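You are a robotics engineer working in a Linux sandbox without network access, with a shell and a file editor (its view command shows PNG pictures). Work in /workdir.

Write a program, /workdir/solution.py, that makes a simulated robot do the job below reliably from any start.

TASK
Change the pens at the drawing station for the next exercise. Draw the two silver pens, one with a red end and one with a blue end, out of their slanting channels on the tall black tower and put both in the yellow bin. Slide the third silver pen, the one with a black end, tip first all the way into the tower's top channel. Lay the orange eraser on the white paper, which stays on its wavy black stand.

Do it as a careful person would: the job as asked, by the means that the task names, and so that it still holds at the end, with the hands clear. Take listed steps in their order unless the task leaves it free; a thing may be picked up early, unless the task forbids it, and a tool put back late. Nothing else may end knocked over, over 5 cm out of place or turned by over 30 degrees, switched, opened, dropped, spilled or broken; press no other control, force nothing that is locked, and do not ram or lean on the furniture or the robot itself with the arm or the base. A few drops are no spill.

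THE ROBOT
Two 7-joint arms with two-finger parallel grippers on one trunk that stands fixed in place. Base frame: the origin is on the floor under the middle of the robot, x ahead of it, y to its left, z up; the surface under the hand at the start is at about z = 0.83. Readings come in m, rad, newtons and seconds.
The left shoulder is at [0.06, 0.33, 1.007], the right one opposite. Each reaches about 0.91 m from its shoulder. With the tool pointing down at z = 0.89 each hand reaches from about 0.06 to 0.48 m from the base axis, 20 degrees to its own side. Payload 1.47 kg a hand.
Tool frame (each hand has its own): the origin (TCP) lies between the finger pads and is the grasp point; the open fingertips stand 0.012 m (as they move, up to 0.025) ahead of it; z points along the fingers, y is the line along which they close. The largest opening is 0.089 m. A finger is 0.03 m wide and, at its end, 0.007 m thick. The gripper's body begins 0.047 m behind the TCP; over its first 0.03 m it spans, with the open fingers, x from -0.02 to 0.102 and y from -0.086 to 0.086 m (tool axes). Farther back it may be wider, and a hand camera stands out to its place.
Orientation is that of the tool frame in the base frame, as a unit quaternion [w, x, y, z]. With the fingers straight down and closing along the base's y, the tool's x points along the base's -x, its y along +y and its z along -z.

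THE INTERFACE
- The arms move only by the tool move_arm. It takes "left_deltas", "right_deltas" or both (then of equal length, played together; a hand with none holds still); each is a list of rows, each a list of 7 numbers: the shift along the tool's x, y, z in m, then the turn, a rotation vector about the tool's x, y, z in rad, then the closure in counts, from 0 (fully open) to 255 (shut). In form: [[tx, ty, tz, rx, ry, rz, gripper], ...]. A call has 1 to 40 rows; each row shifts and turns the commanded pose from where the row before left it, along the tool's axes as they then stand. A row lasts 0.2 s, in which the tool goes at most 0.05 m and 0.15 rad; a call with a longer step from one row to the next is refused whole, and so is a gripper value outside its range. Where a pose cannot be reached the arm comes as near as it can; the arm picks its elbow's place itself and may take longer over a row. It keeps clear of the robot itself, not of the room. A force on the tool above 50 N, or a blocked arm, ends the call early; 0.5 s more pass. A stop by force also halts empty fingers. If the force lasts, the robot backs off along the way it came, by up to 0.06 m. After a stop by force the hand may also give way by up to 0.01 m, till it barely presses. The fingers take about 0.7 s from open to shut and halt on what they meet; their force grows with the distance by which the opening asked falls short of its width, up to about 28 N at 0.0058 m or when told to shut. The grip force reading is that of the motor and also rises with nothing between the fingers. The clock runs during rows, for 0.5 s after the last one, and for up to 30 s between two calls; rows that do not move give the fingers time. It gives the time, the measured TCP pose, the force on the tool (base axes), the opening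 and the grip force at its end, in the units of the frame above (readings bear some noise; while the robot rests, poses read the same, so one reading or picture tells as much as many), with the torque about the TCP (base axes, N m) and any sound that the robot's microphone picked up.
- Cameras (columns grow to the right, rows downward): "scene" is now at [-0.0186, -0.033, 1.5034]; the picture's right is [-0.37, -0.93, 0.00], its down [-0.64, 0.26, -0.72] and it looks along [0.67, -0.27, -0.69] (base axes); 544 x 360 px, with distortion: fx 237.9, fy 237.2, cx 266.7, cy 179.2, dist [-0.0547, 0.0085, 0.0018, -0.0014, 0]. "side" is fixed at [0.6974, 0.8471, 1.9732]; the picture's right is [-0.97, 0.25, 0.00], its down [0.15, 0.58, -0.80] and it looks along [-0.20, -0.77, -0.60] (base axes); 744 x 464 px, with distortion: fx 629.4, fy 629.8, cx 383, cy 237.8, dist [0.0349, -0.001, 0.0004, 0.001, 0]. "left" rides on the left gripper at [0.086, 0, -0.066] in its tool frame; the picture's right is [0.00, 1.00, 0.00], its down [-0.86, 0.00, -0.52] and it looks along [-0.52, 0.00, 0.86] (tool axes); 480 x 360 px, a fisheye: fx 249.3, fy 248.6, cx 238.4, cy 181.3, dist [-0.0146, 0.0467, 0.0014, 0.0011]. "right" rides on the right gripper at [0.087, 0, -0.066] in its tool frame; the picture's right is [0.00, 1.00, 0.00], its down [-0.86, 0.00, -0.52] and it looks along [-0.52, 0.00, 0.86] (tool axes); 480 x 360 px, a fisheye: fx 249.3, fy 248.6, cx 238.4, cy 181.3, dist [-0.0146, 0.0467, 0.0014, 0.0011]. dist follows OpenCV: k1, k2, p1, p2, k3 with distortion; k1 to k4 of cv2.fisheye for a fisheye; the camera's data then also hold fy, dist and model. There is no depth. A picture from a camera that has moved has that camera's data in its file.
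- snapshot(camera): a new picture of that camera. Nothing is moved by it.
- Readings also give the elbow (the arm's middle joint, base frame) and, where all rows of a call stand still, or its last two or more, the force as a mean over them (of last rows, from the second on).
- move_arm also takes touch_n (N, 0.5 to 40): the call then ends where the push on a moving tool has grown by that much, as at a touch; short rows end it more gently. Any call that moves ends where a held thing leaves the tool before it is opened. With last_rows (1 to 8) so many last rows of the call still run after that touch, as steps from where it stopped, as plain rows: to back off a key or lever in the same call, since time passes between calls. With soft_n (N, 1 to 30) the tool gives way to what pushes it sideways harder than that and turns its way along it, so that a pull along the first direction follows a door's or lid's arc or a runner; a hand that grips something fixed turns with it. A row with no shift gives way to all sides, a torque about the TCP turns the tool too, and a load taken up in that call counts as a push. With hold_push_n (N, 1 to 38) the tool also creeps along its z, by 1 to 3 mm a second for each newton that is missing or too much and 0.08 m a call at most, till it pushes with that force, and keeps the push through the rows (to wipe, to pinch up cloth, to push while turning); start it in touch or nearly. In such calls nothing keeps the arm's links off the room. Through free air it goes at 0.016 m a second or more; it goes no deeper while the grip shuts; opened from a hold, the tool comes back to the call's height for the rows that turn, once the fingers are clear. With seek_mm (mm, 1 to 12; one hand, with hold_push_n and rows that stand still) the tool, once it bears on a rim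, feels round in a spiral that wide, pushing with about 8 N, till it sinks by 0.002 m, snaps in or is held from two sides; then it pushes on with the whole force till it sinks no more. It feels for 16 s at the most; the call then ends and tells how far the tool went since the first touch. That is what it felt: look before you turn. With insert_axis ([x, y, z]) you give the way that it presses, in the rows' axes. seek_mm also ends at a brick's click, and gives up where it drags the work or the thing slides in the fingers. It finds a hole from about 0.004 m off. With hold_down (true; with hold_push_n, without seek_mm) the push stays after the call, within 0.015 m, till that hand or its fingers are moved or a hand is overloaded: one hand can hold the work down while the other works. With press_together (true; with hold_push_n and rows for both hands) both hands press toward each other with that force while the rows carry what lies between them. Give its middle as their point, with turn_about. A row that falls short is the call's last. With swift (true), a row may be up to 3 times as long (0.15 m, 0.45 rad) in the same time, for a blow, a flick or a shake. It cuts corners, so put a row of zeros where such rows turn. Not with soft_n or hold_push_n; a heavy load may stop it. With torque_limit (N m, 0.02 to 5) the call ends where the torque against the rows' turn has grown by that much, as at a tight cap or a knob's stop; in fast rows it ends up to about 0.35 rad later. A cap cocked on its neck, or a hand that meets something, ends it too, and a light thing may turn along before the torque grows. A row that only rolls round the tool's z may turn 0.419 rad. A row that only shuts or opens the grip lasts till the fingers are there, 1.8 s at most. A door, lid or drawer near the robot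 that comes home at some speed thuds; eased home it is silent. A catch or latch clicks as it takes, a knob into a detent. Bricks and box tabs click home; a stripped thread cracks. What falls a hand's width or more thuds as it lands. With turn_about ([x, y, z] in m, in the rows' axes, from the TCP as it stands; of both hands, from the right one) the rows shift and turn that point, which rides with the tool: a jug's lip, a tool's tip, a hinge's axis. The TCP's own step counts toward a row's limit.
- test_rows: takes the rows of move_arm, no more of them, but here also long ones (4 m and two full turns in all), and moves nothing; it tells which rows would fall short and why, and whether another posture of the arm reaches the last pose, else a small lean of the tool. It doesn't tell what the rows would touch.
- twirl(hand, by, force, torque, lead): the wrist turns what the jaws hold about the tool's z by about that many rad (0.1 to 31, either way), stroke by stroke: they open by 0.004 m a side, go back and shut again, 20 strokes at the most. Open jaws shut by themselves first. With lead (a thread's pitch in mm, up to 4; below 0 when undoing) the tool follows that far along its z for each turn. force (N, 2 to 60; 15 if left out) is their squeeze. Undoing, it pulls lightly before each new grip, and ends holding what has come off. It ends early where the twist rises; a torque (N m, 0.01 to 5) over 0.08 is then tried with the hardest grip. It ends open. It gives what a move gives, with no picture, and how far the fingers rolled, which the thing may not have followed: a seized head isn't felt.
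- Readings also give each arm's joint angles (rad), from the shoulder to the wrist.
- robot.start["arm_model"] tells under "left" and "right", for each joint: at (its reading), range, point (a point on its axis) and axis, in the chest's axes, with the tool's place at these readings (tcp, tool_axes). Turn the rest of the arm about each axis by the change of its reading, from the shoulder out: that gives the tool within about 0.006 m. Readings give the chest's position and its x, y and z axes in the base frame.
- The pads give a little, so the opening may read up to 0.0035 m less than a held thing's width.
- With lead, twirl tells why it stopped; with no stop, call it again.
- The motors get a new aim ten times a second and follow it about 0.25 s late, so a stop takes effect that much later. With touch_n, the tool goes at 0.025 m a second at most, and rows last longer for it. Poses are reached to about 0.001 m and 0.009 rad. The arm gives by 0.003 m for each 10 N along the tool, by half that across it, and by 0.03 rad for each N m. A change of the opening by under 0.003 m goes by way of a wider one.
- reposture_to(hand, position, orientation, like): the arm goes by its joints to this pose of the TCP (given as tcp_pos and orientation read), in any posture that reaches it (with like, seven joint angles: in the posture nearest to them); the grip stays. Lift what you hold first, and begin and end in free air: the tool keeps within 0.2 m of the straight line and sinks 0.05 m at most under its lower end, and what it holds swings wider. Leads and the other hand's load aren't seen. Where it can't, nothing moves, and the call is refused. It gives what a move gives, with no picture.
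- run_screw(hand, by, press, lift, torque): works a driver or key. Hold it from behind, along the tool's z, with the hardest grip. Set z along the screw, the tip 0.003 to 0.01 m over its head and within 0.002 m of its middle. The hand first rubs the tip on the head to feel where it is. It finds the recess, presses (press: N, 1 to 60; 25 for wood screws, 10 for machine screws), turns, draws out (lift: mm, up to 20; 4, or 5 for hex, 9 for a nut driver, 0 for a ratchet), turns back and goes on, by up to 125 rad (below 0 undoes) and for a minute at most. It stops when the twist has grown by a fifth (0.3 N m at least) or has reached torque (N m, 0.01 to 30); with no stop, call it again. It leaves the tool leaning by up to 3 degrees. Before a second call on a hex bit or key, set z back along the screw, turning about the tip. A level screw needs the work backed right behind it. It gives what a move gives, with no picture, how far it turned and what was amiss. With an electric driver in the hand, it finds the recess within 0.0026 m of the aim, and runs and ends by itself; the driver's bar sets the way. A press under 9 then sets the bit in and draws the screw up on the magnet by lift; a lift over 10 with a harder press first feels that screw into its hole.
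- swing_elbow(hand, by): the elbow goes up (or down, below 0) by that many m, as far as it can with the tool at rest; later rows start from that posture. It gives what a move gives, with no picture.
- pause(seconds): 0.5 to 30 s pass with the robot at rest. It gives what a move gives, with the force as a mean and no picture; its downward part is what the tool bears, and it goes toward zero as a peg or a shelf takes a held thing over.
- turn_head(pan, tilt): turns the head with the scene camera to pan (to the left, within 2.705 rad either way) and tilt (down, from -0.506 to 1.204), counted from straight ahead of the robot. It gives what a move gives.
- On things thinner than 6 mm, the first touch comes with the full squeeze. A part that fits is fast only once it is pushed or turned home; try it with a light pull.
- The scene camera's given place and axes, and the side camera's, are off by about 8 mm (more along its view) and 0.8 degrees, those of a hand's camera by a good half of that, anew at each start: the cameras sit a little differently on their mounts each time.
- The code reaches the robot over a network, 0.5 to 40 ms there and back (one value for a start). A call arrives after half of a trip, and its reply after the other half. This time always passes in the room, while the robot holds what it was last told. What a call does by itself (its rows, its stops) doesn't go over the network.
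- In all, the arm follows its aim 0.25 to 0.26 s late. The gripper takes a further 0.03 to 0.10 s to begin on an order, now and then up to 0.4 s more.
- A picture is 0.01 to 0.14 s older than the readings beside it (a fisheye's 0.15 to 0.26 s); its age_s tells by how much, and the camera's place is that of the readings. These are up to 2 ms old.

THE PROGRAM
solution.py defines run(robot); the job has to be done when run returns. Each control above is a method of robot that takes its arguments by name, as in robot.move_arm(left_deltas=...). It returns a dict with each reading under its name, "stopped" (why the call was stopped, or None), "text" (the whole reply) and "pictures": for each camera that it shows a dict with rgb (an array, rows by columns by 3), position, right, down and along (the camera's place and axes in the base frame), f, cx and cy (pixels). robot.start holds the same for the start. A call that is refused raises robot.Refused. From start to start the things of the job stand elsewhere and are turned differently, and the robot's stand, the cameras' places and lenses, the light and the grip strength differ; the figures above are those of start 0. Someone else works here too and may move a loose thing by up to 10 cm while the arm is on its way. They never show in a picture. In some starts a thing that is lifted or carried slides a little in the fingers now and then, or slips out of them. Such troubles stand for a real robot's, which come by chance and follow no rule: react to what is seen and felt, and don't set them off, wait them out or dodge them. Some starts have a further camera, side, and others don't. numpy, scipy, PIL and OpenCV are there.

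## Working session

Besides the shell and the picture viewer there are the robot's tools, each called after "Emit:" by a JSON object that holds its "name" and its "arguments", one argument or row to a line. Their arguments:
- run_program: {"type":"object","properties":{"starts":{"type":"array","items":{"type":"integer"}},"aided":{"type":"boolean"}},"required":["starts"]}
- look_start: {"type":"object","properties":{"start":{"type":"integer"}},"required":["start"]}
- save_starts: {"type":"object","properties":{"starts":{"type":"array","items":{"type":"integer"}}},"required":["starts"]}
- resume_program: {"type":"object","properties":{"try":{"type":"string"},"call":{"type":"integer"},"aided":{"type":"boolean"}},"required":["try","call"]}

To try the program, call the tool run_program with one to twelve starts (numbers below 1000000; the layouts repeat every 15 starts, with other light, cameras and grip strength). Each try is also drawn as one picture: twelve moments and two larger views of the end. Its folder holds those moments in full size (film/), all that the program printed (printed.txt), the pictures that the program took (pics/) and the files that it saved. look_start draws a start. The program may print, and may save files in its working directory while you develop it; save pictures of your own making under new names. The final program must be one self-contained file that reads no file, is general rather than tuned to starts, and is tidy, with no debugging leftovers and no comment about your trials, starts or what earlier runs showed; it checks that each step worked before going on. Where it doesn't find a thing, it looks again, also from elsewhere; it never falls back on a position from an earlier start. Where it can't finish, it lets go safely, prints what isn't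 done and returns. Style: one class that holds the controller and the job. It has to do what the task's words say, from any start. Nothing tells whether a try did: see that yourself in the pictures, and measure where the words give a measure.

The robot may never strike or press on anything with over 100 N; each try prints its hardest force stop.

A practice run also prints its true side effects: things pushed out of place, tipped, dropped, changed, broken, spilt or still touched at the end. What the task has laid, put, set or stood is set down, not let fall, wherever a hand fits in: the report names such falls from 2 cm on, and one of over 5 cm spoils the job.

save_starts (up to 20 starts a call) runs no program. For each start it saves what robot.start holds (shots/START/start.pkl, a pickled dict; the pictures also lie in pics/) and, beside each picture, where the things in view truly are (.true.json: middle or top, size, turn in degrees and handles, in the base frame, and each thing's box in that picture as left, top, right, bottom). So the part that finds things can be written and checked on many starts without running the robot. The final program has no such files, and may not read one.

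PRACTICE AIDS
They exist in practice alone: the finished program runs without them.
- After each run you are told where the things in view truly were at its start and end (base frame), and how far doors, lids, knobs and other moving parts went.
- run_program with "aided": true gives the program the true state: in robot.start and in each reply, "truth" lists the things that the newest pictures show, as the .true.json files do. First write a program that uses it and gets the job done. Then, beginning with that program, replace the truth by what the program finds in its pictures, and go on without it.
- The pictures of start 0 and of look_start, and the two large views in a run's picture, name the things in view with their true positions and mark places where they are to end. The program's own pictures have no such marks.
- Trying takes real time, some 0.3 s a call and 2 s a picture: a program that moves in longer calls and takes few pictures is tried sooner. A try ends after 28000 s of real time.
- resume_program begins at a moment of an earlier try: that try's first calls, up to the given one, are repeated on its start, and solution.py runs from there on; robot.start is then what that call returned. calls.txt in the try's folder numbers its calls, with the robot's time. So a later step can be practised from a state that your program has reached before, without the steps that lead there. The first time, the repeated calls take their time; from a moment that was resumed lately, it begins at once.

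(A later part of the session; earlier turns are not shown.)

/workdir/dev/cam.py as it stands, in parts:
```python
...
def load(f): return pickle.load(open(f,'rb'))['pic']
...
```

```bash
cd /workdir/dev; sed -n 1,420p part3.py
```

```text
    def spot(self, view, name, plane=None, radius=None):
        """Note where a thing is, if it shows in this picture within the station; tells whether it does."""
        if name == "bin":
            place = self.spot_bin(view)
        elif name == "paper":
            place = self.spot_paper(view)
        elif name == "eraser":
            place = self.spot_eraser(view, plane[0], radius)
        else:
            place = self.spot_pen(view, name, plane, radius)
        if place is None:
            return False
        offset = ((place[0] - self.tower[0]) @ self.tower[1])[:2]
        # Glare can make the pens in the bin seem black, so the rest of the table is searched first.
        doubtful = name == "black pen" and not self.vain_searches and self.is_inside_bin(place)
        if doubtful or (offset != np.clip(offset, *STATION)).any():
            return False
        self.places[name] = place
        return True

    def level_plane(self, name, point, height=0.0):
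        """The plane in which a thing lies at a height over the table, round a point."""
        return np.r_[point[:2], self.table + height + self.size_of(name)[2] / 2], self.downward(0)

    def confirm(self, view, name):
        """Look at a loose thing from either side as well, for it may lie on something or lean on it."""
        place, (position, hand) = self.places.pop(name), self.pose()
        sightings = [(self.eye(view)[0], place)]
        for side in (0.07, -0.07):
            pose = position + side * place[1][:, 1], hand
            if self.margin([pose]) > 0.005:
                self.travel(*pose)
                view = self.look()
                if self.spot(view, name, (place[0], self.downward(0)), 0.13):
                    sightings.append((self.eye(view)[0], self.places.pop(name)))
        for count in (3, 2):
            for chosen in itertools.combinations(sightings, count):
                place = self.triangulate(name, chosen)
                if place:
                    self.places[name] = place
                    return True
        return False

    def spot_loose(self, view, name, point):
        """Whether a loose thing shows on the table round a point or on the stand, also from either side."""
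        if self.spot(view, name, self.level_plane(name, point), 0.35):
            return self.confirm(view, name)
        if "paper" in self.places:
            if self.spot(view, name, self.level_plane(name, self.places["paper"][0], PAPER_HEIGHT), 0.2):
                if self.is_on_stand(self.places[name][0]):
                    return self.confirm(view, name)
                del self.places[name]
        return False

    def look_at(self, target, slant=0, distance=0.4):
        """A picture of a target along a line that slants outward, or as near to that as there is room for."""
        yaw = self.bearing(target - SHOULDER) / 2
        poses = []
        for more, farther, lead in itertools.product(range(0, 40, 8), (0, 0.06), (19, 12, 5)):
            eye = target - (distance + farther) * self.downward(yaw, slant + more)[:, 2]
            axes = self.downward(yaw, slant + more + lead)
            poses.append((eye - axes @ CAMERA, axes))
        self.travel(*max(poses, key=lambda pose: min(self.margin([pose]), 0.02) - 0.3 * self.cramp(*pose)))
        return self.look()

    def find(self, name):
        """Look for a thing where it was last seen, then all over the table; returns the picture."""
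        if name in self.places:
            self.leads[name] = self.places[name][0]
        lead = self.leads.get(name, self.by_tower(*FIRST_LOOKS.get(name, OPEN_TABLE), 0))
        points = [(self.by_tower(x, y, 0), slant) for x, y, slant in SEARCH_POINTS]
        points.sort(key=lambda point: np.linalg.norm((point[0] - lead)[:2]))
        height, first_slant = (PAPER_HEIGHT, 19) if name == "paper" else (0, 0)
        for point, slant in [(lead, first_slant)] + points:
            view = self.look_at(np.r_[point[:2], self.table + height],
                                slant + (0, 12, -9)[self.vain_searches % 3], (0.4, 0.34)[self.vain_searches % 2])
            if self.spot(view, name) if name in FIRST_LOOKS else self.spot_loose(view, name, point):
                return view
        self.places.pop(name, None)
        self.vain_searches += 1
        raise RuntimeError(f"the {name} was not found")

    def has_moved(self, name, before, tolerance):
        (old, old_axes), (new, new_axes) = before, self.places[name]
        turned = abs(self.nearest_angle(self.bearing(new_axes[:, 0]) - self.bearing(old_axes[:, 0]), 0))
        if name not in PENS:
            turned = min(turned, 180 - turned)
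        return np.linalg.norm(new - old) > tolerance or turned > 600 * tolerance

    # ------------------------------------------------------------------ picking up and setting down

    @staticmethod
    def fingertip_drop(axes, opening, normal=UP):
        """How far the lowest corner of a finger is below the TCP."""
        return np.abs(normal @ axes) @ [0.015, opening / 2 + 0.007, FINGERTIP]

    def grasps(self, name, opening, wanted_lean):
        """Options (cost, hand pose, the thing's pose in the tool's axes) to grip a thing that lies."""
        centre, axes = self.places[name]
        if name == "eraser":
            holds = [(abs(x) * 150, x, flip) for x in (0, 0.012, -0.012) for flip in (0, 180)]
        else:
            holds = [(0, PEN_SHAFT_GRIP - PEN_LENGTH / 2, 0)]
            holds += [(4 + abs(x) * 20, x, flip) for x in (0, 0.02, -0.02, 0.04, -0.04) for flip in (0, 180)]
        options = []
        for (cost, x, flip), lean, roll in itertools.product(holds, (0, 10, 20, 32, -10, -20, -32), (0, 10, -10)):
            hand = axes @ self.turn("z", flip) @ self.turn("x", roll) @ self.turn("y", lean)
            underside = centre + axes @ (x, 0, self.size_of(name)[2] / 2 - 0.0015)
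            position = centre + x * axes[:, 0]
            for ground, normal in ((underside, -axes[:, 2]), ((self.table + 0.0015) * UP, UP)):
                lack = self.fingertip_drop(hand, opening, normal) - (position - ground) @ normal
                position = position + hand[:, 2] * max(lack, 0) / (hand[:, 2] @ normal)
            cost += abs(lean - wanted_lean) / 8 + abs(roll) / 5 + self.winding(position, hand) / 180
            cost += 4 * (name != "eraser" and lean != 0)
            if hand[2, 2] < -0.6:
                options.append((cost, (position, hand), ((centre - position) @ hand, hand.T @ axes)))
        return options

    def drag_clear(self, name):
        """Press the shut fingers on a thing that cannot be gripped and draw it toward free room."""
        centre, axes = self.places[name]
        top = -self.size_of(name)[2] / 2
        if name == "eraser":
            contacts = [(abs(x) * 150, (x, 0, top)) for x in (0, 0.012, -0.012)]
        else:
            contacts = [(0, PEN_DOT)] + [(2, (x, 0, top)) for x in (0, 0.04, -0.04)]
        options = []
        for (cost, contact), yaw, roll in itertools.product(contacts, range(0, 360, 30),
                                                            (0, 20, -20, 35, -35, 48, -48, 60, -60)):
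            hand, point = self.downward(yaw, 0, roll), centre + axes @ contact
            position = point - hand @ (0, -0.007 * np.sign(hand[2, 1].round(3)), FINGERTIP)
            options.append((cost + abs(roll) / 15 + 40 * point[2] + self.winding(position, hand) / 180, (position, hand)))
        position, hand = self.best_option(options, 0.001, True, name)[1]
        load = {"name": name, "pose": ((centre - position) @ hand, hand.T @ axes)}
        upright = [self.downward(self.bearing(axes[:, 0]) + flip) for flip in (0, 180)]

        def merit(shift):
            swept = self.margin([(position + share * shift, hand) for share in (0.3, 0.6, 1)], 0.001, name, load)
            room = max(self.margin([(centre + shift + 0.04 * UP, hand)], 0.04, name) for hand in upright)
            astray = np.linalg.norm((centre + shift - self.by_tower(*OPEN_TABLE, 0))[:2])
            return 3 * min(swept, 0) + min(room, 0.025) - 0.1 * astray

        shift = max(self.shifts((0.035, 0.07)), key=merit)
        position = position - 0.003 * shift / np.linalg.norm(shift)
        overhead, near, _ = self.approach(position + 0.008 * UP, hand, True)
        self.grip(0)
        self.travel(*overhead)
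        self.move(*near, step=0.02)
        if self.move(position + 0.008 * UP, hand, touch_n=5):
            self.move(position - 0.012 * UP, hand, touch_n=3)
            self.move(self.pose()[0] + shift, step=0.006, hold_push_n=4, insert_axis=(-hand[2]).tolist())
        self.places[name] = centre + shift, axes
        self.move(self.pose()[0] + 0.015 * UP - 0.015 * hand[:, 2], step=0.01)
        self.find(name)

    def line_up(self, name, opening, wanted_lean):
        """Bring the open hand near a thing till a close look finds it as expected; returns the grasp."""
        for _ in range(6):
            planned = self.places[name]
            option = self.best_option(self.grasps(name, opening, wanted_lean), opening, True, name, 0)
            if option is None:
                self.drag_clear(name)
                continue
            overhead, near, _ = self.approach(*option[1], True)
            self.grip(opening)
            self.travel(*overhead)
            self.move(*near, step=0.02)
            view = self.look()
            for other in (*PENS, "eraser"):
                if other != name and other not in self.pens_in_tower:
                    self.spot(view, other, self.level_plane(other, planned[0]), 0.16)
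            if not self.spot(view, name, planned, 0.18):
                self.find(name)
            elif not self.has_moved(name, planned, 0.02):
                option = self.best_option(self.grasps(name, opening, wanted_lean), opening, True, name, -0.002)
                if option and np.linalg.norm(option[1][1] - near[1]) < 0.4:
                    return option[1:]
            elif name in PENS or self.is_on_stand(planned[0]):
                self.find(name)
        raise RuntimeError(f"the hand cannot be lined up with the {name}")

    def pick_up(self, name, toward, wanted_lean=0):
        """Grip a thing that lies and bring it up to the carrying height, on its way toward a point."""
        opening, least, most = (0.044, 0.008, 0.026) if name == "eraser" else (0.038, 0.012, 0.018)
        if name not in self.places:
            self.find(name)
        (position, axes), held = self.line_up(name, opening, wanted_lean)
        place = self.places[name]
        self.move(position - 0.06 * axes[:, 2], axes, step=0.015)
        self.move(position, axes, touch_n=6)
        if self.touched():
            self.back_away(0.0015)
        if np.linalg.norm(self.pose()[0] - position) < 0.008:
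            self.grip(0)
        if self.holds() and least < self.state["right_gripper_width"] < most:
            square = name in PENS and abs(place[1][2, 0]) < 0.01 and held[1][0, 0] > 0.999 and held[0][0] > 0.03
            self.cargo = {"name": name, "pose": held, "fit for the channel": square}
            if not square or self.spot_pen_in_hand():
                del self.places[name]
                self.back_away(0.03)
                self.check_cargo()
                self.rise(toward)
                self.check_cargo()
                return
            self.cargo = None
        self.grip(opening)
        self.back_away(0.05)
        self.find(name)
        if not self.has_moved(name, place, 0.008):
            self.drag_clear(name)
        raise RuntimeError(f"the fingers did not get the {name} as planned")

    def resting_pose(self, spot, axes):
        """The hand's pose with its load over a spot in these axes and its fingertips at the spot's height."""
        centre, held = self.cargo["pose"]
        hand = axes @ held.T
        return np.r_[(spot - hand @ centre)[:2], spot[2] + self.fingertip_drop(hand, 0.02)], hand

    def set_down(self, pose, touch, doubt):
        """Lower the load till it touches and let go, unless it touches too early; tells whether it let go."""
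        overhead, near, (position, axes) = self.approach(*pose, False)
        self.move(*overhead, step=0.02)
        self.move(*near, step=0.02)
        self.check_cargo()
        self.move(position - doubt * UP, axes, touch_n=touch)
        released = self.holds() and self.pose()[0][2] < position[2] + max(doubt, 0.025)
        if released:
            if self.touched():
                self.move(self.pose()[0] + 0.001 * UP)
            self.grip(self.state["right_gripper_width"] + 0.012)
            self.places[self.cargo["name"]] = self.load_pose()
            self.cargo = None
        self.move(self.pose()[0] + 0.03 * UP, step=0.01)
        self.move(np.r_[self.pose()[0][:2], overhead[0][2]], step=0.025)
        self.check_cargo()
        return released

    def load_pose(self):
        (position, axes), (centre, held) = self.pose(), self.cargo["pose"]
        return position + axes @ centre, self.downward(self.bearing(axes @ held[:, 0]))

    def lay_aside(self):
        """Set the load down on a free part of the table, turned so that it is easy to pick up again."""
        options = []
        for x, y, yaw in itertools.product((0, -0.04, -0.08), (0, 0.06, 0.12, 0.2), range(-90, 181, 30)):
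            spot = np.r_[self.by_tower(MID_TABLE[0] + x, MID_TABLE[1] + y, 0)[:2], self.table]
            cost = 10 * np.hypot(x, y) + abs(yaw - 45) / 30
            options.append((cost, self.resting_pose(spot, self.downward(yaw))))
        pose = self.best_option(options, 0.07, False)[1]
        self.travel(*self.approach(*pose, False)[0])
        if not self.set_down(pose, 4, 0.004):
            raise RuntimeError("the table is not free there")

    def let_go(self):
        """Put down whatever is still held: on a free part of the table, or else on what is below."""
        try:
            self.check_cargo()
            if self.cargo:
                self.lay_aside()
        except (RuntimeError, self.robot.Refused) as trouble:
            print("Setback:", trouble)
            if self.holds():
                self.move(np.r_[self.pose()[0][:2], self.table], touch_n=4)
                self.grip(self.state["right_gripper_width"] + 0.012)
                self.rise()
            self.cargo = None

    # ------------------------------------------------------------------ the channels

    def draw_out(self, name):
        """Grip a pen's head from the side and draw it out along its channel."""
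        seat, axes = self.channel_pose(self.pens_in_tower[name])
        grasp = seat + axes @ (-0.001, 0.001, -0.007)
        self.grip(0.034)
        self.travel(grasp + axes @ (-0.004, 0, -0.06), axes)
        self.move(grasp + axes @ (-0.004, 0, 0), axes, touch_n=6)
        self.move(grasp, axes, touch_n=4)
        if np.linalg.norm(self.pose()[0] - grasp) < 0.005:
            self.grip(0)
        if self.holds() and 0.016 < self.state["right_gripper_width"] < 0.025:
            self.cargo = {"name": name, "pose": (np.array([0.001 + PEN_LENGTH / 2, 0, 0.007]), np.eye(3))}
            if self.move(grasp - 0.015 * axes[:, 0], axes, touch_n=15):
                self.move(grasp - 0.185 * axes[:, 0], axes, step=0.015)
            if self.holds() and (grasp - self.pose()[0]) @ axes[:, 0] > 0.16:
                del self.pens_in_tower[name]
                return
        self.leave_channel()
        self.push_home(name)
        raise RuntimeError(f"the {name} did not come out with the fingers")

    def leave_channel(self):
        self.cargo = None
        self.grip(0.04)
        self.back_away(0.06)

    def slide_in(self, name):
        """Guide the held pen into the top channel as far as the fingers can go, and let go of it."""
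        seat, axes = self.channel_pose("top")
        self.travel(seat + axes @ (-0.165, 0.003, -0.017), axes)
        held = self.spot_pen_in_hand()
        self.check_cargo()
        if held is None:
            raise RuntimeError(f"the {name} does not sit well in the fingers")
        if held != name:
            self.cargo["name"] = held
            self.put_in_bin(0)
            raise RuntimeError(f"the {held} was taken for the {name}")
        centre = self.cargo["pose"][0]
        at_mouth = CHANNEL_MOUTH - centre[0] - PEN_LENGTH / 2
        for side in (0, 0.006, -0.006):
            line = seat + axes @ (0, 0.003, side - centre[2])
            outside = line + (at_mouth - 0.02) * axes[:, 0]
            self.move(outside, axes, step=0.015)
            self.settle(outside, axes)
            self.check_cargo()
            for _ in range(5):
                self.move(line, axes, touch_n=6)
                depth = (self.pose()[0] - seat) @ axes[:, 0]
                if depth > -0.008 or not self.holds():
                    self.pens_in_tower[name] = "top"
                    self.leave_channel()
                    return
                if depth < at_mouth + 0.01:
                    break
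                self.command("pause", seconds=0.5)
                line += axes @ np.clip(0.0005 * (self.state["right_wrist_force"] @ axes) * (0, 1, 1), -0.003, 0.003)
                self.move(line + (depth - 0.002) * axes[:, 0], axes)
            self.move(line + (at_mouth - 0.02) * axes[:, 0], axes, step=0.01)
        raise RuntimeError(f"the {name} does not go into the channel")

    def push_home(self, name):
        """Push a pen in with the side of the fingers; tells whether it was felt to stop at its seat."""
        seat, axes = self.channel_pose(self.pens_in_tower[name])
        self.grip(0.008)
        behind = seat + axes @ (-0.125, -0.015, -0.007)
        self.travel(behind - 0.05 * axes[:, 2], axes)
        self.move(behind, axes, touch_n=6)
        for force in (5, 12):
            self.move(seat + axes @ (-0.005, 0, -0.007), axes, touch_n=force)
            short = (seat - self.pose()[0]) @ axes[:, 0] - 0.015
            if not self.touched() or short < 0.003:
                break
        if not self.touched():
            del self.pens_in_tower[name]
            self.leads[name] = seat - 0.1 * axes[:, 0]
        home = self.touched() and short < 0.003
        self.move(self.pose()[0] - 0.012 * axes[:, 0], axes, step=0.01)
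        self.back_away(0.07)
        return home

    def is_seen_home(self, name):
        """Whether the dot on the side of a pen's head shows where it belongs in the top channel."""
        seat, axes = self.channel_pose("top")
        dot = seat + axes @ (PEN_HEAD / 2, 0, -PEN_HEAD / 2)
        for offset in ((-0.045, 0, -0.07), (-0.03, 0.02, -0.08), (-0.06, -0.02, -0.06)):
            self.travel(seat + axes @ offset, axes)
            if any(np.linalg.norm(place - dot) < 0.006 for place, _ in self.head_dots(self.look(), name, dot, 0.02, axes)):
                return True
        return False

    # ------------------------------------------------------------------ the bin and the paper

    def bin_options(self, side):
        """Options (cost, pose) to lay the held pen along the bin, to one side of its middle line."""
        centre, axes = self.places["bin"]
        options = []
        for flip, lean, aside in itertools.product((0, 180), (0, -8), (side, 0)):
            lengthwise = axes @ self.turn("z", flip)
            spot = centre + BIN_FLOOR * UP + 0.017 * aside * axes[:, 1] + 0.013 * lengthwise[:, 0]
            roll = -12 * aside * (lengthwise[:, 1] @ axes[:, 1])
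            pose = self.resting_pose(spot, lengthwise @ self.turn("x", roll) @ self.turn("y", lean))
            options.append((3 * (aside == 0) + abs(lean) / 16 + self.winding(*pose) / 45, pose))
        return options

    def put_in_bin(self, side):
        for _ in range(4):
            planned = self.places["bin"]
            pose = self.best_option(self.bin_options(side), 0.03, False)[1]
            self.travel(*self.approach(*pose, False)[0])
            if not self.spot(self.look(), "bin") or self.has_moved("bin", planned, 0.015):
                self.find("bin")
                continue
            self.places["bin"] = planned
            if self.set_down(pose, 5, 0.003):
                return
            side = 0
        raise RuntimeError("the pen does not go down into the bin")

    def is_inside_bin(self, pen):
        if "bin" not in self.places:
            return False
        (centre, axes), (middle, bin_axes) = pen, self.places["bin"]
        ends = (centre + np.outer((-0.08, 0.08), axes[:, 0]) - middle) @ bin_axes
        return (np.abs(ends) < np.array(BIN_SIZE[:3]) + 0.002).all()

    def is_seen_in_bin(self, name):
        """Whether the dot on a pen's head shows on the floor of the bin, and no end of it outside."""
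        view = self.find("bin")
        centre, axes = self.places["bin"]
        for shift in (0.05, -0.05, None):
            if self.spot(view, name, self.level_plane(name, centre), 0.15):
                return self.is_inside_bin(self.places[name])
            for dot, contrast in self.head_dots(view, name, centre + (BIN_FLOOR + PEN_HEAD) * UP, 0.15):
                if contrast > 0.25 and (np.abs((dot - centre) @ axes)[:2] < BIN_SIZE[:2]).all():
                    return True
            if shift:
                view = self.look_at(centre + shift * axes[:, 0], distance=0.33)
        return False

    def paper_options(self, leans):
        """Options (cost, pose, lean) for the hand over the near half of the paper."""
        centre = self.places["paper"][0]
        heading = self.bearing(centre - SHOULDER)
        spot = centre - 0.035 * self.turn("z", heading)[:, 0]
        return [(abs(lean) / 8 + abs(yaw) / 180, (spot + FINGERTIP * UP, self.downward(heading + yaw, lean)), lean)
                for lean in leans for yaw in range(-150, 181, 30)]

    def is_seen_on_paper(self):
        view = self.find("paper")
        for slant in (6, 29, None):
```

```bash
cd /workdir/dev; sed -n 420,520p part3.py; cat dbg.py drop.py lg.sh res.py
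```

```text
        for slant in (6, 29, None):
            centre, axes = self.places["paper"]
            place = self.spot_eraser(view, centre + UP * ERASER_SIZE[2] / 2, 0.2)
            if place and (np.abs((place[0] - centre) @ axes)[:2] < np.array(PAPER_SIZE) / 2 - 0.03).all():
                return True
            if slant:
                view = self.look_at(centre, slant, 0.3)
        return False

    # ------------------------------------------------------------------ the job

    def clear_pen(self, name):
        """Bring the red or the blue pen into the bin, from its channel or from where it has fallen."""
        if name in self.pens_in_tower:
            self.find("bin")
            self.draw_out(name)
        elif self.is_seen_in_bin(name):
            return
        else:
            self.find(name)
            if self.is_inside_bin(self.places[name]):
                return
            self.pick_up(name, self.by_tower(*MID_TABLE, 0))
        self.put_in_bin(1 if name == "red pen" else -1)
        self.leads[name] = self.places.pop(name)[0]
        if not self.is_seen_in_bin(name):
            raise RuntimeError(f"the {name} does not show in the bin")

    def load_pen(self, name):
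        """Bring the black pen all the way into the top channel."""
        if name not in self.pens_in_tower:
            if "top" in self.pens_in_tower.values():
                raise RuntimeError("the top channel is not free")
            for _ in range(3):
                self.pick_up(name, self.by_tower(*MID_TABLE, 0))
                if self.cargo["fit for the channel"]:
                    break
                self.lay_aside()
            else:
                raise RuntimeError(f"the {name} cannot be gripped behind its middle")
            self.slide_in(name)
        if not (self.push_home(name) and self.is_seen_home(name)):
            raise RuntimeError(f"the {name} is not all the way in the channel")

    def lay_eraser(self, name):
        """Lay the eraser on the paper, gripped at the lean with which the arm gets there."""
        if name in self.places or name not in self.leads:
            self.find("paper")
        elif self.is_seen_on_paper():
            return
        lean = self.best_option(self.paper_options((0, 10, 20)), 0.03, False, "paper")[2]
        self.pick_up(name, self.places["paper"][0], lean)
        options = [(cost, self.resting_pose(position - FINGERTIP * UP, axes))
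                   for cost, (position, axes), _ in self.paper_options((0, 8, -8, 16, -16))]
        pose = self.best_option(options, 0.03, False, "paper")[1]
        self.travel(*self.approach(*pose, False)[0])
        if not self.set_down(pose, 2, 0.035):
            raise RuntimeError("the eraser touched something above the paper")
        self.leads[name] = self.places.pop(name)[0]
        if not self.is_seen_on_paper():
            raise RuntimeError("the eraser does not show on the paper")

    def survey(self):
        """Find what the hand has to keep clear of."""
        view = self.find("paper")
        for loose in ("black pen", "eraser"):
            self.spot(view, loose, self.level_plane(loose, self.by_tower(*OPEN_TABLE, 0)), 0.3)
        self.find("bin")

    def attempt(self, times, step, *names):
        """Try a step till it works; gives up sooner on a thing that is nowhere to be found."""
        self.vain_searches = 0
        for _ in range(times):
            try:
                step(*names)
                return True
            except (RuntimeError, self.robot.Refused) as trouble:
                print("Setback:", trouble)
                self.let_go()
            if self.vain_searches >= SEARCHES:
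                break
        return False

    def run(self):
        steps = [(self.clear_pen, "red pen", "the red pen is not in the bin"),
                 (self.clear_pen, "blue pen", "the blue pen is not in the bin"),
                 (self.load_pen, "black pen", "the black pen is not all the way in the top channel"),
                 (self.lay_eraser, "eraser", "the eraser is not on the paper")]
        ready = self.attempt(3, self.find_tower)
        if ready:
            self.attempt(3, self.survey)
        undone = [failure for step, name, failure in steps
                  if not (ready and self.attempt(ATTEMPTS, step, name))]
        self.attempt(1, self.rise)
        print("Not done: " + "; ".join(undone) if undone else "The job is done.")


def run(robot):
    PenChanger(robot).run()


# ---- practice only
import pickle as _pk, sys as _sys, traceback as _tb, time as _time
class _Dbg(PenChanger):
    n = 0
    seen = {}
    def L(self, *a):
        with open('log.txt', 'a') as f:
            with np.printoptions(precision=3, suppress=True, linewidth=200): print(f"{self.state['t']:.1f}", *a, file=f)
    def command(self, control, **kw):
        super().command(control, **kw); r = self.state; p, R = self.pose()
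        st = [f.name for f in _tb.extract_stack()[:-1] if f.name not in ('command', 'move', 'run', 'attempt', '<listcomp>', '<module>', 'w')]
        st = [s for s in st if hasattr(PenChanger, s)]
        if control != 'pause':
            self.L(' ', '>'.join(st[-3:]), control[:5], p, 'q', np.round(r['right_joint angles'], 1), 'F', r['right_wrist_force'], 'w', r['right_gripper_width'], (r['stopped'] or '')[:45], r.get('sound', '') or '')
    def look(self):
        self.command('pause', seconds=0.5); r = self.robot.snapshot(camera='right'); _Dbg.n += 1
        who = [f.name for f in _tb.extract_stack()[:-1] if hasattr(PenChanger, f.name) and f.name not in ('look_at', 'look')][-1]
        _pk.dump({'pic': r['pictures']['right'], 'read': {k: v for k, v in self.state.items() if k != 'pictures'}, 'truth': r.get('truth'), 'mount': self.mount, 'tower': self.tower, 'table': self.table, 'places': self.places, 'cargo': self.cargo, 'pens_in_tower': self.pens_in_tower, 'leads': self.leads, 'opening': self.opening}, open(f'v{self.n:03d}.pkl', 'wb'))
        self.now = {t['name'].split()[0]: t for t in r.get('truth') or []}; x = ''
        if self.cargo and self.cargo['name'].split()[0] in self.now:
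            t = self.now[self.cargo['name'].split()[0]]; p, R = self.pose(); x = f"IN {((np.array(t['centre']) - p) @ R * 1000).round(1)} tilt {t['tilt']}"
        self.L('LOOK', f'v{self.n:03d}', who, x)
        return self.develop(r['pictures']['right'])
    def spot(self, view, name, *a):
        ok = super().spot(view, name, *a); t = self.now.get({'bin': 'parts', 'paper': 'white'}.get(name, name.split()[0]))
        self.L('SPOT', name, ok and (self.places[name][0], round(self.bearing(self.places[name][1][:, 0]))), t and (t['centre'], t.get('yaw'), t.get('tilt')) or ''); return ok
    def confirm(self, view, name):
        ok = super().confirm(view, name); t = self.now.get(name.split()[0])
        self.L('SPOT3', name, ok and (self.places[name][0], round(self.bearing(self.places[name][1][:, 0])), round(np.degrees(np.arcsin(self.places[name][1][2, 0])))), t and (t['centre'], t.get('yaw'), t.get('tilt')) or ''); return ok
    def best_option(self, options, opening, slanting, but=None, *a):
        o = super().best_option(options, opening, slanting, but, *a)
        if o is None: self.L('PLAN none'); return o
        self.L('PLAN', but, round(o[0], 2), o[1][0], 'z', o[1][1][:, 2], 'yaw', round(self.yaw_of(o[1][1])), 'room', round(self.margin([o[1]], opening, but), 4)); return o
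def _wrap(name):
    def w(self, *a, **k):
        try: r = getattr(PenChanger, name)(self, *a, **k)
        except (RuntimeError, self.robot.Refused) as e: self.L('FAIL', name, e); raise
        self.L('RET', name, r if not isinstance(r, dict) else '', self.cargo['pose'][0] if name == 'spot_pen_in_hand' else '')
        if name == 'find_tower': self.L('TOWER', (self.tower[0] * 1000).round(1), round(self.bearing(self.tower[1][:, 0]), 2), self.mount * 1000)
        return r
    setattr(_Dbg, name, w)
for _n in 'find_tower measure_tower fit_tower spot_pen_in_hand push_home is_seen_home is_seen_in_bin is_seen_on_paper set_down clear_pen load_pen lay_eraser survey lay_aside drag_clear unwind'.split(): _wrap(_n)
def run(robot):
    _Dbg(robot).run()
# ---- forced drops, practice only
class _Drop(_Dbg):
    rng = None; fate = None; drops = {}
    def command(self, control, **kw):
        if _Drop.rng is None: _Drop.rng = np.random.default_rng(int(abs(self.robot.start['pictures']['right']['rgb'].astype(int).sum())))
        st = [f.name for f in _tb.extract_stack()]
        rows = kw.get('right_deltas')
        if not self.cargo: self.fate = None
        elif rows and self.holds() and 'touch_n' not in kw and ('rise' in st or 'reach' in st or ('back_away' in st and 'pick_up' in st) or ('draw_out' in st and len(rows) > 5)):
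            n = self.cargo['name']
            if self.fate is None:
                self.fate = self.rng.uniform(0.02, 0.55) if self.drops.get(n, 0) < MAXDROP[n.split()[0]] and 'lay_aside' not in st else 99
                if 'draw_out' in st: self.fate += 0.08
            for i, r in enumerate(rows):
                self.fate -= np.linalg.norm(r[:3]) + 0.05 * np.linalg.norm(r[3:6])
                if self.fate < 0:
                    self.fate = 99; self.drops[n] = self.drops.get(n, 0) + 1
                    rows = rows[:i] + [list(q[:6]) + [150.] for q in rows[i:i + 3]]
                    super().command(control, right_deltas=rows); self.L('FAIL forced drop', n)
                    super().command('move_arm', right_deltas=[[0, 0, 0, 0, 0, 0, 255]])
                    self.state['stopped'] = 'the held thing left the tool'
                    return
        super().command(control, **kw)
MAXDROP = {'red': 1, 'blue': 1, 'black': 2, 'eraser': 2}
def run(robot):
    _Drop(robot).run()
#!/bin/bash
# lg.sh run from to [all|noq]
awk -v a=${2:-0} -v b=${3:-99999} '$1>=a && $1<=b' /workdir/runs/$1/log.txt | sed 's/array(//g; s/\[ */[/g; s/  */ /g; s/the force on the tool changed by as much as w/TOUCH/; s/ move_ / /; s/\([^0-9]\)0\.\([0-9]\)/\1.\2/g' | if [ "$4" = all ]; then cat; elif [ "$4" = noq ]; then sed 's/ q \[[^]]*\]//'; else grep -E 'LOOK|SPOT|PLAN|RET|FAIL|TOWER|TOUCH|left the|thud|force|block' | sed 's/ q \[[^]]*\]//'; fi | cut -c1-190
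# res.py RUN VIEW bodyfile : solution.py that resumes with the state of that view
import sys,pickle,base64,os
run,v,body=sys.argv[1],int(sys.argv[2]),sys.argv[3]
d=pickle.load(open(f'/workdir/runs/{run}/v{v:03d}.pkl','rb'))
st={k:d[k] for k in ('mount','tower','table','places','cargo','pens_in_tower','leads','opening') if k in d}
src=''.join(open(f'/workdir/dev/{f}').read() for f in ('part1.py','part2.py','part3.py','dbg.py'))
src+=f"\nimport base64\ndef run(robot):\n    P=_Dbg(robot); P.__dict__.update(_pk.loads(base64.b64decode({base64.b64encode(pickle.dumps(st))!r})))\n"
src+=''.join('    '+l for l in open(body))
open('/workdir/solution.py','w').write(src)
calls=[l.split()[0] for l in open(f'/workdir/runs/{run}/calls.txt') if 'snapshot' in l]
print('call',calls[v-1], len(calls))
```

```bash
cd /workdir; ls runs | tail -30; ls runs/019*23* | head -20; cat dev/off.py; cat dev/mont.py
```

```text
011_start11
011_start2
011_start3
011_start5
011_start9
012_start0
013_start0
014_start9
015_start0
016_start1
016_start12
016_start4
016_start6
016_start7
016_start8
017_start0
018_start15
018_start16
018_start17
018_start18
018_start19
018_start20
018_start21
018_start22
019_start23
019_start24
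019_start25
019_start26
019_start27
019_start28
calls.txt
film
film.png
log.txt
pics
printed.txt
solution.py
v001.pkl
v002.pkl
v003.pkl
v004.pkl
v005.pkl
v006.pkl
v007.pkl
v008.pkl
v009.pkl
v010.pkl
v011.pkl
v012.pkl
v013.pkl
import sys,pickle,time,numpy as np,cv2
np.set_printoptions(precision=3,suppress=True,linewidth=170)
import os
src=''.join(open(f'/workdir/dev/part{k}.py').read() for k in (1,2,3) if os.path.exists(f'/workdir/dev/part{k}.py'))
G={};exec(compile(src,'sol','exec'),G);globals().update({k:v for k,v in G.items() if not k.startswith('__')})
class Rb: start={'right_gripper_width':0.089}
OFF={0:(0,0),2:(.1,-.15),3:(.1,-.1),5:(.05,-.15),8:(.05,-.05),9:(.1,0),10:(.05,-.05),11:(.1,-.1),13:(.1,-.1),14:(.05,-.1)}
M,C,obs=pickle.load(open('/workdir/dev/ba1.pkl','rb'))
def mk(s=None):
    P=PenChanger(Rb)
    if s is not None: P.mount=C[s];P.tower=np.array([.5484+OFF[s][0],-.363+OFF[s][1],1.2164]),np.eye(3)
    return P
def ld(f):
    d=pickle.load(open(f,'rb'));return PenChanger.develop(d['pic']),{t['name'].split()[0]:t for t in d['truth'] or []},d
def ang(a,m=360): return (a+m/2)%m-m/2
import sys,pickle,numpy as np,cv2
# usage: mont.py out scale gamma cols files...
out,sc,gam,cols=sys.argv[1],float(sys.argv[2]),float(sys.argv[3]),int(sys.argv[4])
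ims=[]
for f in sys.argv[5:]:
    crop=None
    if ':' in f: f,c=f.split(':');crop=[int(v) for v in c.split(',')]
    im=pickle.load(open(f,'rb'))['pic']['rgb'] if f.endswith('pkl') else cv2.imread(f)[...,::-1]
    if crop: im=im[crop[1]:crop[3],crop[0]:crop[2]]
    im=(255*(im/255.)**gam).astype(np.uint8)
    im=cv2.resize(im,None,fx=sc,fy=sc,interpolation=cv2.INTER_CUBIC)
    im=np.ascontiguousarray(im);cv2.putText(im,f.split('/')[-1][:-4],(3,12),0,0.45,(255,255,0),1);ims.append(im)
h=max(i.shape[0] for i in ims);w=max(i.shape[1] for i in ims)
M=np.zeros((h*((len(ims)+cols-1)//cols),w*cols,3),np.uint8)
for k,i in enumerate(ims): M[k//cols*h:k//cols*h+i.shape[0],k%cols*w:k%cols*w+i.shape[1]]=i
cv2.imwrite(out,M[...,::-1])
```

```bash
cd /workdir; dev/lg.sh 019_start23 560 720 all | cut -c1-170 | head -70; cat runs/019_start23/printed.txt | head -30
```

```text
562.2 pick_up>line_up>drag_clear [.478 -.451 .883] q [.1 -0. -.4 2.3 0. .8 -2.4] F [-.8, -.5, 1.2] w .0 
563.3 pick_up>line_up>drag_clear [.478 -.451 .878] q [.1 0. -.3 2.3 -0. .8 -2.4] F [-.7, .0, 1.7] w .0 stopped in row 1 (right hand): the force on t 
565.0 pick_up>line_up>drag_clear [.513 -.451 .878] q [.1 .1 -.3 2.2 0. .8 -2.4] F [-1.5, .0, 4.3] w .0 
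566.4 pick_up>line_up>drag_clear [.514 -.451 .907] q [.1 .1 -.3 2.1 0. .9 -2.4] F [.0, -.3, .3] w .0 
568.4 look_at>travel>rise [.514 -.451 1.078] q [.1 -0. -.3 1.8 -0. 1.4 -2.3] F [-.2, -.2, -.5] w .0 
572.9 travel>go_round>reach [.332 -.425 1.062] q [-.5 -1.2 0. 2.8 .2 1. -.4] F [-.5, .9, .0] w .0 
573.7 go_round>reach>raise_elbow swing [.332 -.425 1.062] q [-.5 -1.2 0. 2.8 .2 1. -.4] F [-.2, .3, -.4] w .0 
574.8 LOOK v063 find 
574.8 SPOT black pen ([.445, -.442, .839]), 173) ([.443, -.444, .843], -97.0, 89)
577.2 confirm>travel>rise [.333 -.425 1.079] q [-.5 -1.1 0. 2.7 .2 1.1 -.4] F [-.3, .3, .0] w .0 
578.1 travel>go_round>reach [.341 -.356 1.063] q [-.4 -1.2 .2 2.8 .3 1.1 -.2] F [.1, .4, -.3] w .0 
579.1 go_round>reach>raise_elbow swing [.341 -.356 1.063] q [-.3 -1.2 .1 2.8 .2 1. -.1] F [.2, -.3, 1.0] w .0 
580.1 LOOK v064 confirm 
580.1 SPOT black pen ([.445, -.442, .839]), 173) ([.443, -.444, .843], -97.0, 89)
581.5 confirm>travel>rise [.341 -.356 1.08 ] q [-.3 -1.2 .1 2.7 .2 1.1 -.1] F [-.6, -.2, .4] w .0 
583.0 travel>go_round>reach [.322 -.495 1.063] q [-.4 -1. -.3 2.7 -0. 1. -.4] F [-.6, -.8, -.6] w .0 
583.9 go_round>reach>raise_elbow swing [.323 -.495 1.063] q [-.5 -1. -.2 2.7 .1 1. -.5] F [.4, .5, .1] w .0 
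584.9 LOOK v065 confirm 
584.9 SPOT black pen ([.445, -.442, .839]), 174) ([.443, -.444, .843], -97.0, 89)
584.9 SPOT3 black pen ([.444, -.442, .839]), 174, 0) ([.443, -.444, .843], -97.0, 89)
584.9 RET drag_clear None 
584.9 PLAN none
584.9 PLAN black pen 34.13 [.516 -.45 .875] z [0. 0. -1.] yaw -30 room .0007
587.9 line_up>drag_clear>grip [.323 -.495 1.063] q [-.5 -1. -.2 2.7 .1 1. -.5] F [-.8, -.4, -1.0] w .0 
588.8 drag_clear>travel>rise [.322 -.495 1.08 ] q [-.5 -1. -.2 2.7 .1 1. -.5] F [-.4, .7, -.9] w .0 
591.0 travel>go_round>reach [.515 -.448 1.078] q [-.5 -0. .2 1.8 0. 1.4 .3] F [.6, .3, .3] w .0 stopped in row 7 (right hand): the force on t 
591.0 FAIL drag_clear the hand met something on its way
591.0 FAIL load_pen the hand met something on its way
591.0 PLAN none
591.0 PLAN black pen 34.13 [.516 -.45 .875] z [0. 0. -1.] yaw -30 room .0007
593.8 line_up>drag_clear>grip [.515 -.448 1.079] q [-.5 -0. .2 1.8 0. 1.4 .3] F [-.1, .0, .7] w .0 
594.5 travel>go_round>reach [.516 -.448 1.078] q [-.5 -0. .2 1.8 0. 1.4 .3] F [-10.7, 5.6, -1.6] w .0 
595.6 pick_up>line_up>drag_clear [.518 -.451 1.06 ] q [-.5 -.1 .2 1.8 0. 1.3 .3] F [.4, .9, -.8] w .0 stopped in row 3 (right hand): the force on t 
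596.9 pick_up>line_up>drag_clear [.518 -.452 1.052] q [-.5 -.1 .2 1.9 0. 1.3 .3] F [-2.6, 1.1, 1.2] w .0 stopped in row 1 (right hand): the force on t 
598.1 pick_up>line_up>drag_clear [.519 -.452 1.081] q [-.5 -0. .2 1.8 0. 1.4 .3] F [-.2, -1.5, -.3] w .0 
600.1 travel>go_round>reach [.3 -.424 1.06 ] q [-.4 -1.3 -.1 2.8 .1 1.1 -.3] F [-.2, .9, -1.2] w .0 
600.9 go_round>reach>raise_elbow swing [.3 -.425 1.062] q [-.4 -1.3 -.1 2.8 .1 1.1 -.3] F [-.1, -.8, -.6] w .0 
601.9 LOOK v066 find 
601.9 SPOT black pen ([.445, -.443, .839]), 174) ([.443, -.444, .843], -97.0, 89)
604.5 confirm>travel>rise [.299 -.424 1.081] q [-.4 -1.3 -.1 2.7 .1 1.2 -.3] F [-.4, .6, -.1] w .0 
605.6 travel>go_round>reach [.305 -.357 1.062] q [-.3 -1.4 .1 2.8 .2 1.2 -.1] F [1.2, -.1, -.8] w .0 
606.5 go_round>reach>raise_elbow swing [.305 -.358 1.062] q [-.3 -1.4 .1 2.8 .2 1.2 -.1] F [.4, .1, 1.0] w .0 
607.5 LOOK v067 confirm 
607.5 SPOT black pen ([.438, -.439, .839]), -7) ([.443, -.444, .843], -97.0, 89)
608.8 confirm>travel>rise [.306 -.357 1.081] q [-.3 -1.3 .1 2.8 .2 1.2 -.1] F [-1.0, .1, -.2] w .0 
610.2 travel>go_round>reach [.293 -.494 1.063] q [-.4 -1.1 -.3 2.7 -0. 1.1 -.5] F [.9, .5, 1.0] w .0 
611.3 go_round>reach>raise_elbow swing [.294 -.494 1.062] q [-.8 -1.1 -0. 2.7 .3 1.1 -.8] F [-.4, 1.0, -.4] w .0 
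612.3 LOOK v068 confirm 
612.3 SPOT black pen ([.445, -.442, .839]), 174) ([.443, -.444, .843], -97.0, 89)
612.3 SPOT3 black pen ([.444, -.443, .839]), 174, 0) ([.443, -.444, .843], -97.0, 89)
612.3 RET drag_clear None 
612.3 PLAN none
612.3 PLAN black pen 34.13 [.516 -.45 .875] z [0. 0. -1.] yaw -30 room .0013
615.5 line_up>drag_clear>grip [.293 -.494 1.062] q [-.8 -1.1 -0. 2.7 .3 1.1 -.8] F [-.2, -.4, .0] w .0 
616.4 drag_clear>travel>rise [.293 -.494 1.079] q [-.8 -1.1 -0. 2.7 .3 1.1 -.7] F [.7, .1, -.7] w .0 
618.3 travel>go_round>reach [.516 -.45 1.08 ] q [-.9 -0. .6 1.8 0. 1.4 .2] F [-10.3, 1.1, -1.1] w .0 
619.4 pick_up>line_up>drag_clear [.519 -.449 1.054] q [-.9 -.1 .6 1.9 0. 1.3 .2] F [-.5, -.1, -.2] w .0 stopped in row 4 (right hand): the force on t 
620.7 pick_up>line_up>drag_clear [.518 -.45 1.046] q [-.9 -.1 .6 1.9 0. 1.3 .2] F [-4.1, .9, 1.6] w .0 stopped in row 1 (right hand): the force on t 
622.0 pick_up>line_up>drag_clear [.518 -.449 1.077] q [-.9 -.1 .6 1.8 0. 1.4 .2] F [-1.5, -.1, 1.1] w .0 
624.0 travel>go_round>reach [.297 -.427 1.061] q [-.7 -1.3 .1 2.8 .3 1.2 -.5] F [-.8, .0, -.2] w .0 
624.8 go_round>reach>raise_elbow swing [.298 -.428 1.062] q [-.7 -1.3 .1 2.8 .3 1.2 -.5] F [.1, .2, .0] w .0 
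625.9 LOOK v069 find 
625.9 SPOT black pen ([.445, -.442, .839]), 173) ([.443, -.444, .843], -97.0, 89)
628.4 confirm>travel>rise [.298 -.426 1.079] q [-.7 -1.3 .1 2.7 .3 1.2 -.5] F [.1, -.1, .2] w .0 
629.3 travel>go_round>reach [.306 -.36 1.062] q [-.6 -1.4 .2 2.8 .4 1.3 -.4] F [.2, -.9, -.4] w .0 
630.4 go_round>reach>raise_elbow swing [.306 -.36 1.062] q [-.3 -1.4 .1 2.8 .2 1.2 -.1] F [-.6, -.1, -.1] w .0 
631.4 LOOK v070 confirm 
631.4 SPOT black pen ([.438, -.439, .839]), -7) ([.443, -.444, .843], -97.0, 89)
632.7 confirm>travel>rise [.306 -.359 1.08 ] q [-.3 -1.3 .1 2.7 .1 1.2 -.1] F [.1, -.7, 1.0] w .0 
634.1 travel>go_round>reach [.29 -.498 1.065] q [-.4 -1.2 -.3 2.7 -.1 1.1 -.4] F [.1, -.2, .2] w .0 
Setback: the red pen slipped out of the fingers
Setback: the blue pen slipped out of the fingers
Setback: the fingers did not get the black pen as planned
Setback: the black pen slipped out of the fingers
Setback: the black pen slipped out of the fingers
Setback: the black pen was not found
Setback: the hand cannot be lined up with the black pen
Setback: the hand met something on its way
Setback: the hand met something on its way
Setback: the hand met something on its way
Setback: the hand cannot be lined up with the black pen
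Setback: the eraser slipped out of the fingers
Setback: the eraser slipped out of the fingers
Not done: the black pen is not all the way in the top channel
```

```bash
cd /workdir; cat dev/drops.py; for r in runs/0*; do [ -f $r/log.txt ] && grep -H "left the" $r/log.txt | cut -c1-200; done | head -30; python3 dev/mont.py /tmp/m.png 1.5 0.8 2 runs/019_start23/v063.pkl runs/019_start23/v057.pkl
```

```text
import sys,re,glob,pickle,numpy as np
np.set_printoptions(precision=2,suppress=True)
for r in sys.argv[1:]:
  for d in sorted(glob.glob(f'/workdir/runs/{r}*')):
    L=open(d+'/log.txt').read().split('\n')
    tw=[np.array(l.split('[')[1].split(']')[0].split(),float)/1000 for l in L if ' TOWER ' in l][0];o=np.r_[tw[:2],0.83]
    for i,l in enumerate(L):
        m=re.search(r'FAIL \w+ the (\w+)( pen)? (slipped|did not come)',l)
        if not m: continue
        k=m.group(1);j=i
        forced=False
        while j>0 and 'RET' not in L[j] and not (j<i and 'FAIL' in L[j] and 'forced' not in L[j] and L[j].split()[0]!=l.split()[0]) and i-j<14:
            if 'forced' in L[j]: forced=True;break
            j-=1
        if not forced: j=i
        while 'move_' not in L[j]: j-=1
        p=np.array(L[j].split('[')[1].split(']')[0].split(),float)
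        land=None
        for x in L[i:]:
            m2=re.search(r'LOOK v(\d+)',x)
            if m2:
                T={t['name'].split()[0]:t for t in pickle.load(open(f'{d}/v{m2.group(1)}.pkl','rb'))['truth'] or []}
                if k in T: land=np.array(T[k]['centre'])-o,T[k].get('tilt'),m2.group(1);break
                if float(x.split()[0])>float(l.split()[0])+60: break
        print(d[-7:],l.split()[0],k,'forced' if forced else 'REAL',L[j].split()[1][-22:],p-o,'->',land)
```

View /tmp/m.png

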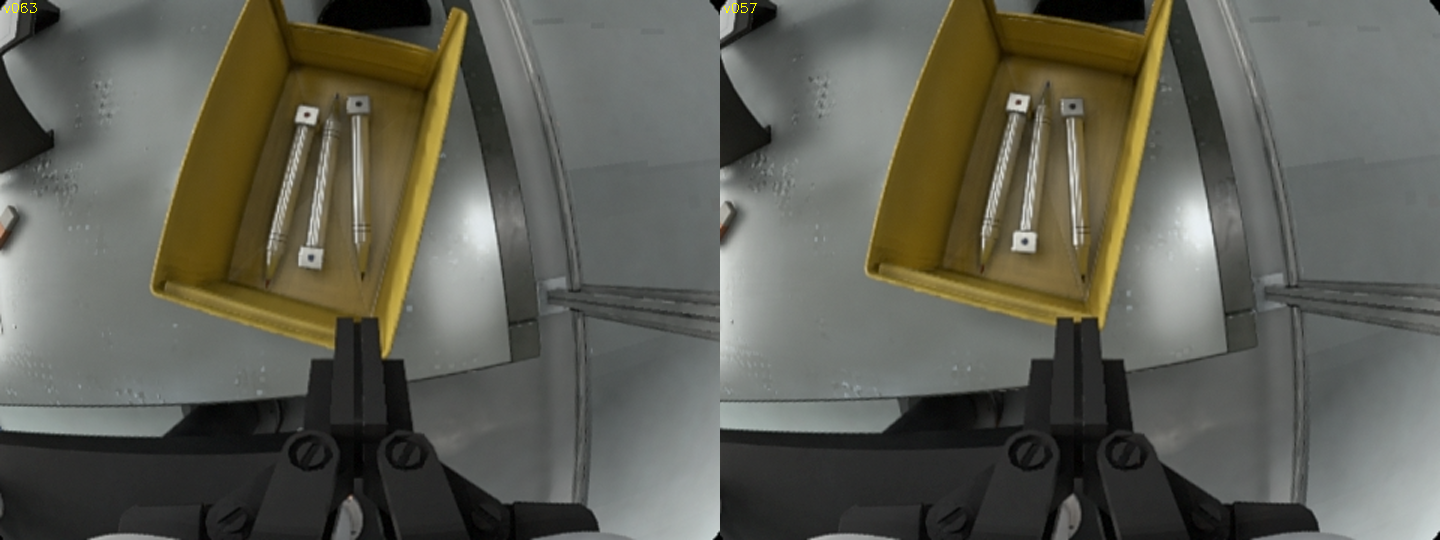

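```bash
cd /workdir; python3 dev/drops.py 00 01 2>&1 | grep REAL | cut -c1-170; python3 - <<'E'
import pickle,glob,numpy as np
for r in ('019_start23','019_start24','019_start27'):
    last=None
    for f in sorted(glob.glob(f'/workdir/runs/{r}/v*.pkl')):
        d=pickle.load(open(f,'rb'));T={t['name'].split()[0]:t for t in d['truth'] or []}
        if 'parts' in T:
            c=np.array(T['parts']['centre'])
            if last is not None and np.linalg.norm(c-last[0])>0.002: print(r,last[1],f[-8:-4],d['read']['t'],(c-last[0]).round(3))
            last=c,f[-8:-4]
E
```

```text
019_start23 v041 v042 339.1 [-0.003 -0.004  0.   ]
019_start23 v044 v045 373.6 [0.    0.002 0.   ]
019_start23 v050 v051 439.0 [0.022 0.001 0.   ]
019_start23 v053 v054 470.0 [-0.007 -0.003  0.   ]
019_start23 v056 v057 505.3 [0.017 0.001 0.   ]
019_start23 v059 v060 537.9 [-0.006 -0.002  0.   ]
019_start24 v010 v011 108.2 [-0.002  0.     0.   ]
019_start24 v056 v057 603.2 [-0.007  0.001  0.   ]
019_start27 v007 v008 76.3 [0.002 0.    0.   ]
019_start27 v053 v054 368.9 [-0.015  0.015  0.   ]
```

```bash
cd /workdir; for p in 009 011 012 013 014 015 016 017 018 019; do python3 dev/drops.py $p 2>&1 | grep -E "REAL|Error" | cut -c1-170; done; dev/lg.sh 019_start27 335 370 noq | cut -c1-170 | head -40
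```

```text
_start0 81.3 red REAL ut_in_bin>travel>reach [-0.32 -0.13  0.25] -> (array([-0.19, -0.15,  0.05]), 113, '014')
_start0 443.2 blue REAL ut_in_bin>travel>reach [-0.13  0.18  0.25] -> (array([-0.13,  0.25,  0.01]), 89, '068')
_start0 729.1 eraser REAL ay_eraser>travel>reach [-0.02  0.33  0.27] -> (array([-0.15,  0.37,  0.01]), 0, '107')
_start0 172.1 black REAL slide_in>travel>reach [-0.12  0.14  0.33] -> (array([-0.02,  0.27,  0.01]), 89, '018')
start11 110.5 blue REAL ut_in_bin>travel>reach [-0.24  0.04  0.29] -> (array([-0.33, -0.02,  0.01]), 89, '011')
_start9 142.8 black REAL slide_in>travel>reach [-0.2   0.21  0.25] -> (array([-0.23,  0.15,  0.04]), 59, '014')
IndexError: list index out of range
IndexError: list index out of range
IndexError: list index out of range
IndexError: list index out of range
_start1 116.8 blue REAL ut>push_home>back_away [-0.02  0.08  0.33] -> (array([-0.02, -0.03,  0.01]), 89, '010')
_start1 603.7 eraser REAL ay_eraser>pick_up>rise [-0.28  0.23  0.25] -> (array([-0.29,  0.2 ,  0.01]), 0, '082')
start12 60.6 red REAL ut_in_bin>travel>reach [-0.21  0.05  0.34] -> (array([-0.33,  0.07,  0.01]), 89, '008')
start12 98.4 red REAL clear_pen>pick_up>rise [-0.33  0.03  0.08] -> (array([-0.77, -0.32, -0.82]), 89, '015')
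start12 819.8 eraser REAL ay_eraser>pick_up>rise [-0.29  0.3   0.12] -> (array([-0.37,  0.33, -0.82]), 180, '148')
_start8 388.7 black REAL load_pen>pick_up>rise [-0.17  0.21  0.11] -> (array([-0.15,  0.25,  0.01]), 89, '054')
FileNotFoundError: [Errno 2] No such file or directory: '/workdir/runs/017_start0/log.txt'
start27 71.3 red REAL ut>push_home>back_away [-0.02  0.08  0.39] -> (array([-0.13,  0.02,  0.01]), 89, '008')
336.5 travel>go_round>reach [.476 -.316 1.124] F [.0, .0, .7] w .0 
337.6 LOOK v051 find 
337.6 SPOT black pen ([.478, -.514, .839]), 76) ([.695, -.206, .839], 1.0, 89)
340.8 travel>go_round>reach [.543 -.331 1.125] F [.5, .3, .5] w .0 
341.8 LOOK v052 confirm 
341.8 SPOT black pen ([.483, -.504, .839]), -104) ([.695, -.206, .839], 1.0, 89)
344.2 travel>go_round>reach [.409 -.3 1.123] F [.1, -.8, .1] w .0 
345.1 go_round>reach>raise_elbow swing [.409 -.3 1.122] F [-1.4, -.3, -.1] w .0 
346.1 LOOK v053 confirm 
346.1 SPOT black pen ([.476, -.514, .839]), 76) ([.695, -.206, .839], 1.0, 89)
346.1 SPOT3 black pen ([.476, -.522, .839]), 76, 0) ([.695, -.206, .839], 1.0, 89)
346.1 PLAN none
346.1 PLAN black pen 36.0 [.486 -.483 .872] z [0. 0. -1.] yaw -30 room .0008
350.1 line_up>drag_clear>grip [.409 -.3 1.122] F [.2, -.4, .0] w .0 
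352.3 travel>go_round>reach [.487 -.486 1.08 ] F [-.3, .3, -.9] w .0 
353.9 pick_up>line_up>drag_clear [.488 -.484 .992] F [.2, .3, .3] w .0 
358.9 pick_up>line_up>drag_clear [.487 -.486 .88 ] F [-.3, .7, -.8] w .0 
359.9 pick_up>line_up>drag_clear [.487 -.486 .876] F [-.9, .7, .5] w .0 stopped in row 1 (right hand): the force on t 
361.6 pick_up>line_up>drag_clear [.471 -.456 .876] F [.1, -2.1, 3.1] w .0 
363.7 pick_up>line_up>drag_clear [.469 -.455 .903] F [-.6, .0, .3] w .0 
364.9 look_at>travel>rise [.484 -.481 .901] F [.8, -.7, .2] w .0 
366.6 look_at>travel>rise [.484 -.479 1.082] F [.4, .1, .3] w .0 
367.9 travel>go_round>reach [.448 -.49 1.145] F [.0, .2, -.4] w .0 
368.9 LOOK v054 find 
368.9 SPOT black pen ([.362, -.747, .839]), -172) ([.695, -.206, .839], 1.0, 89)
```

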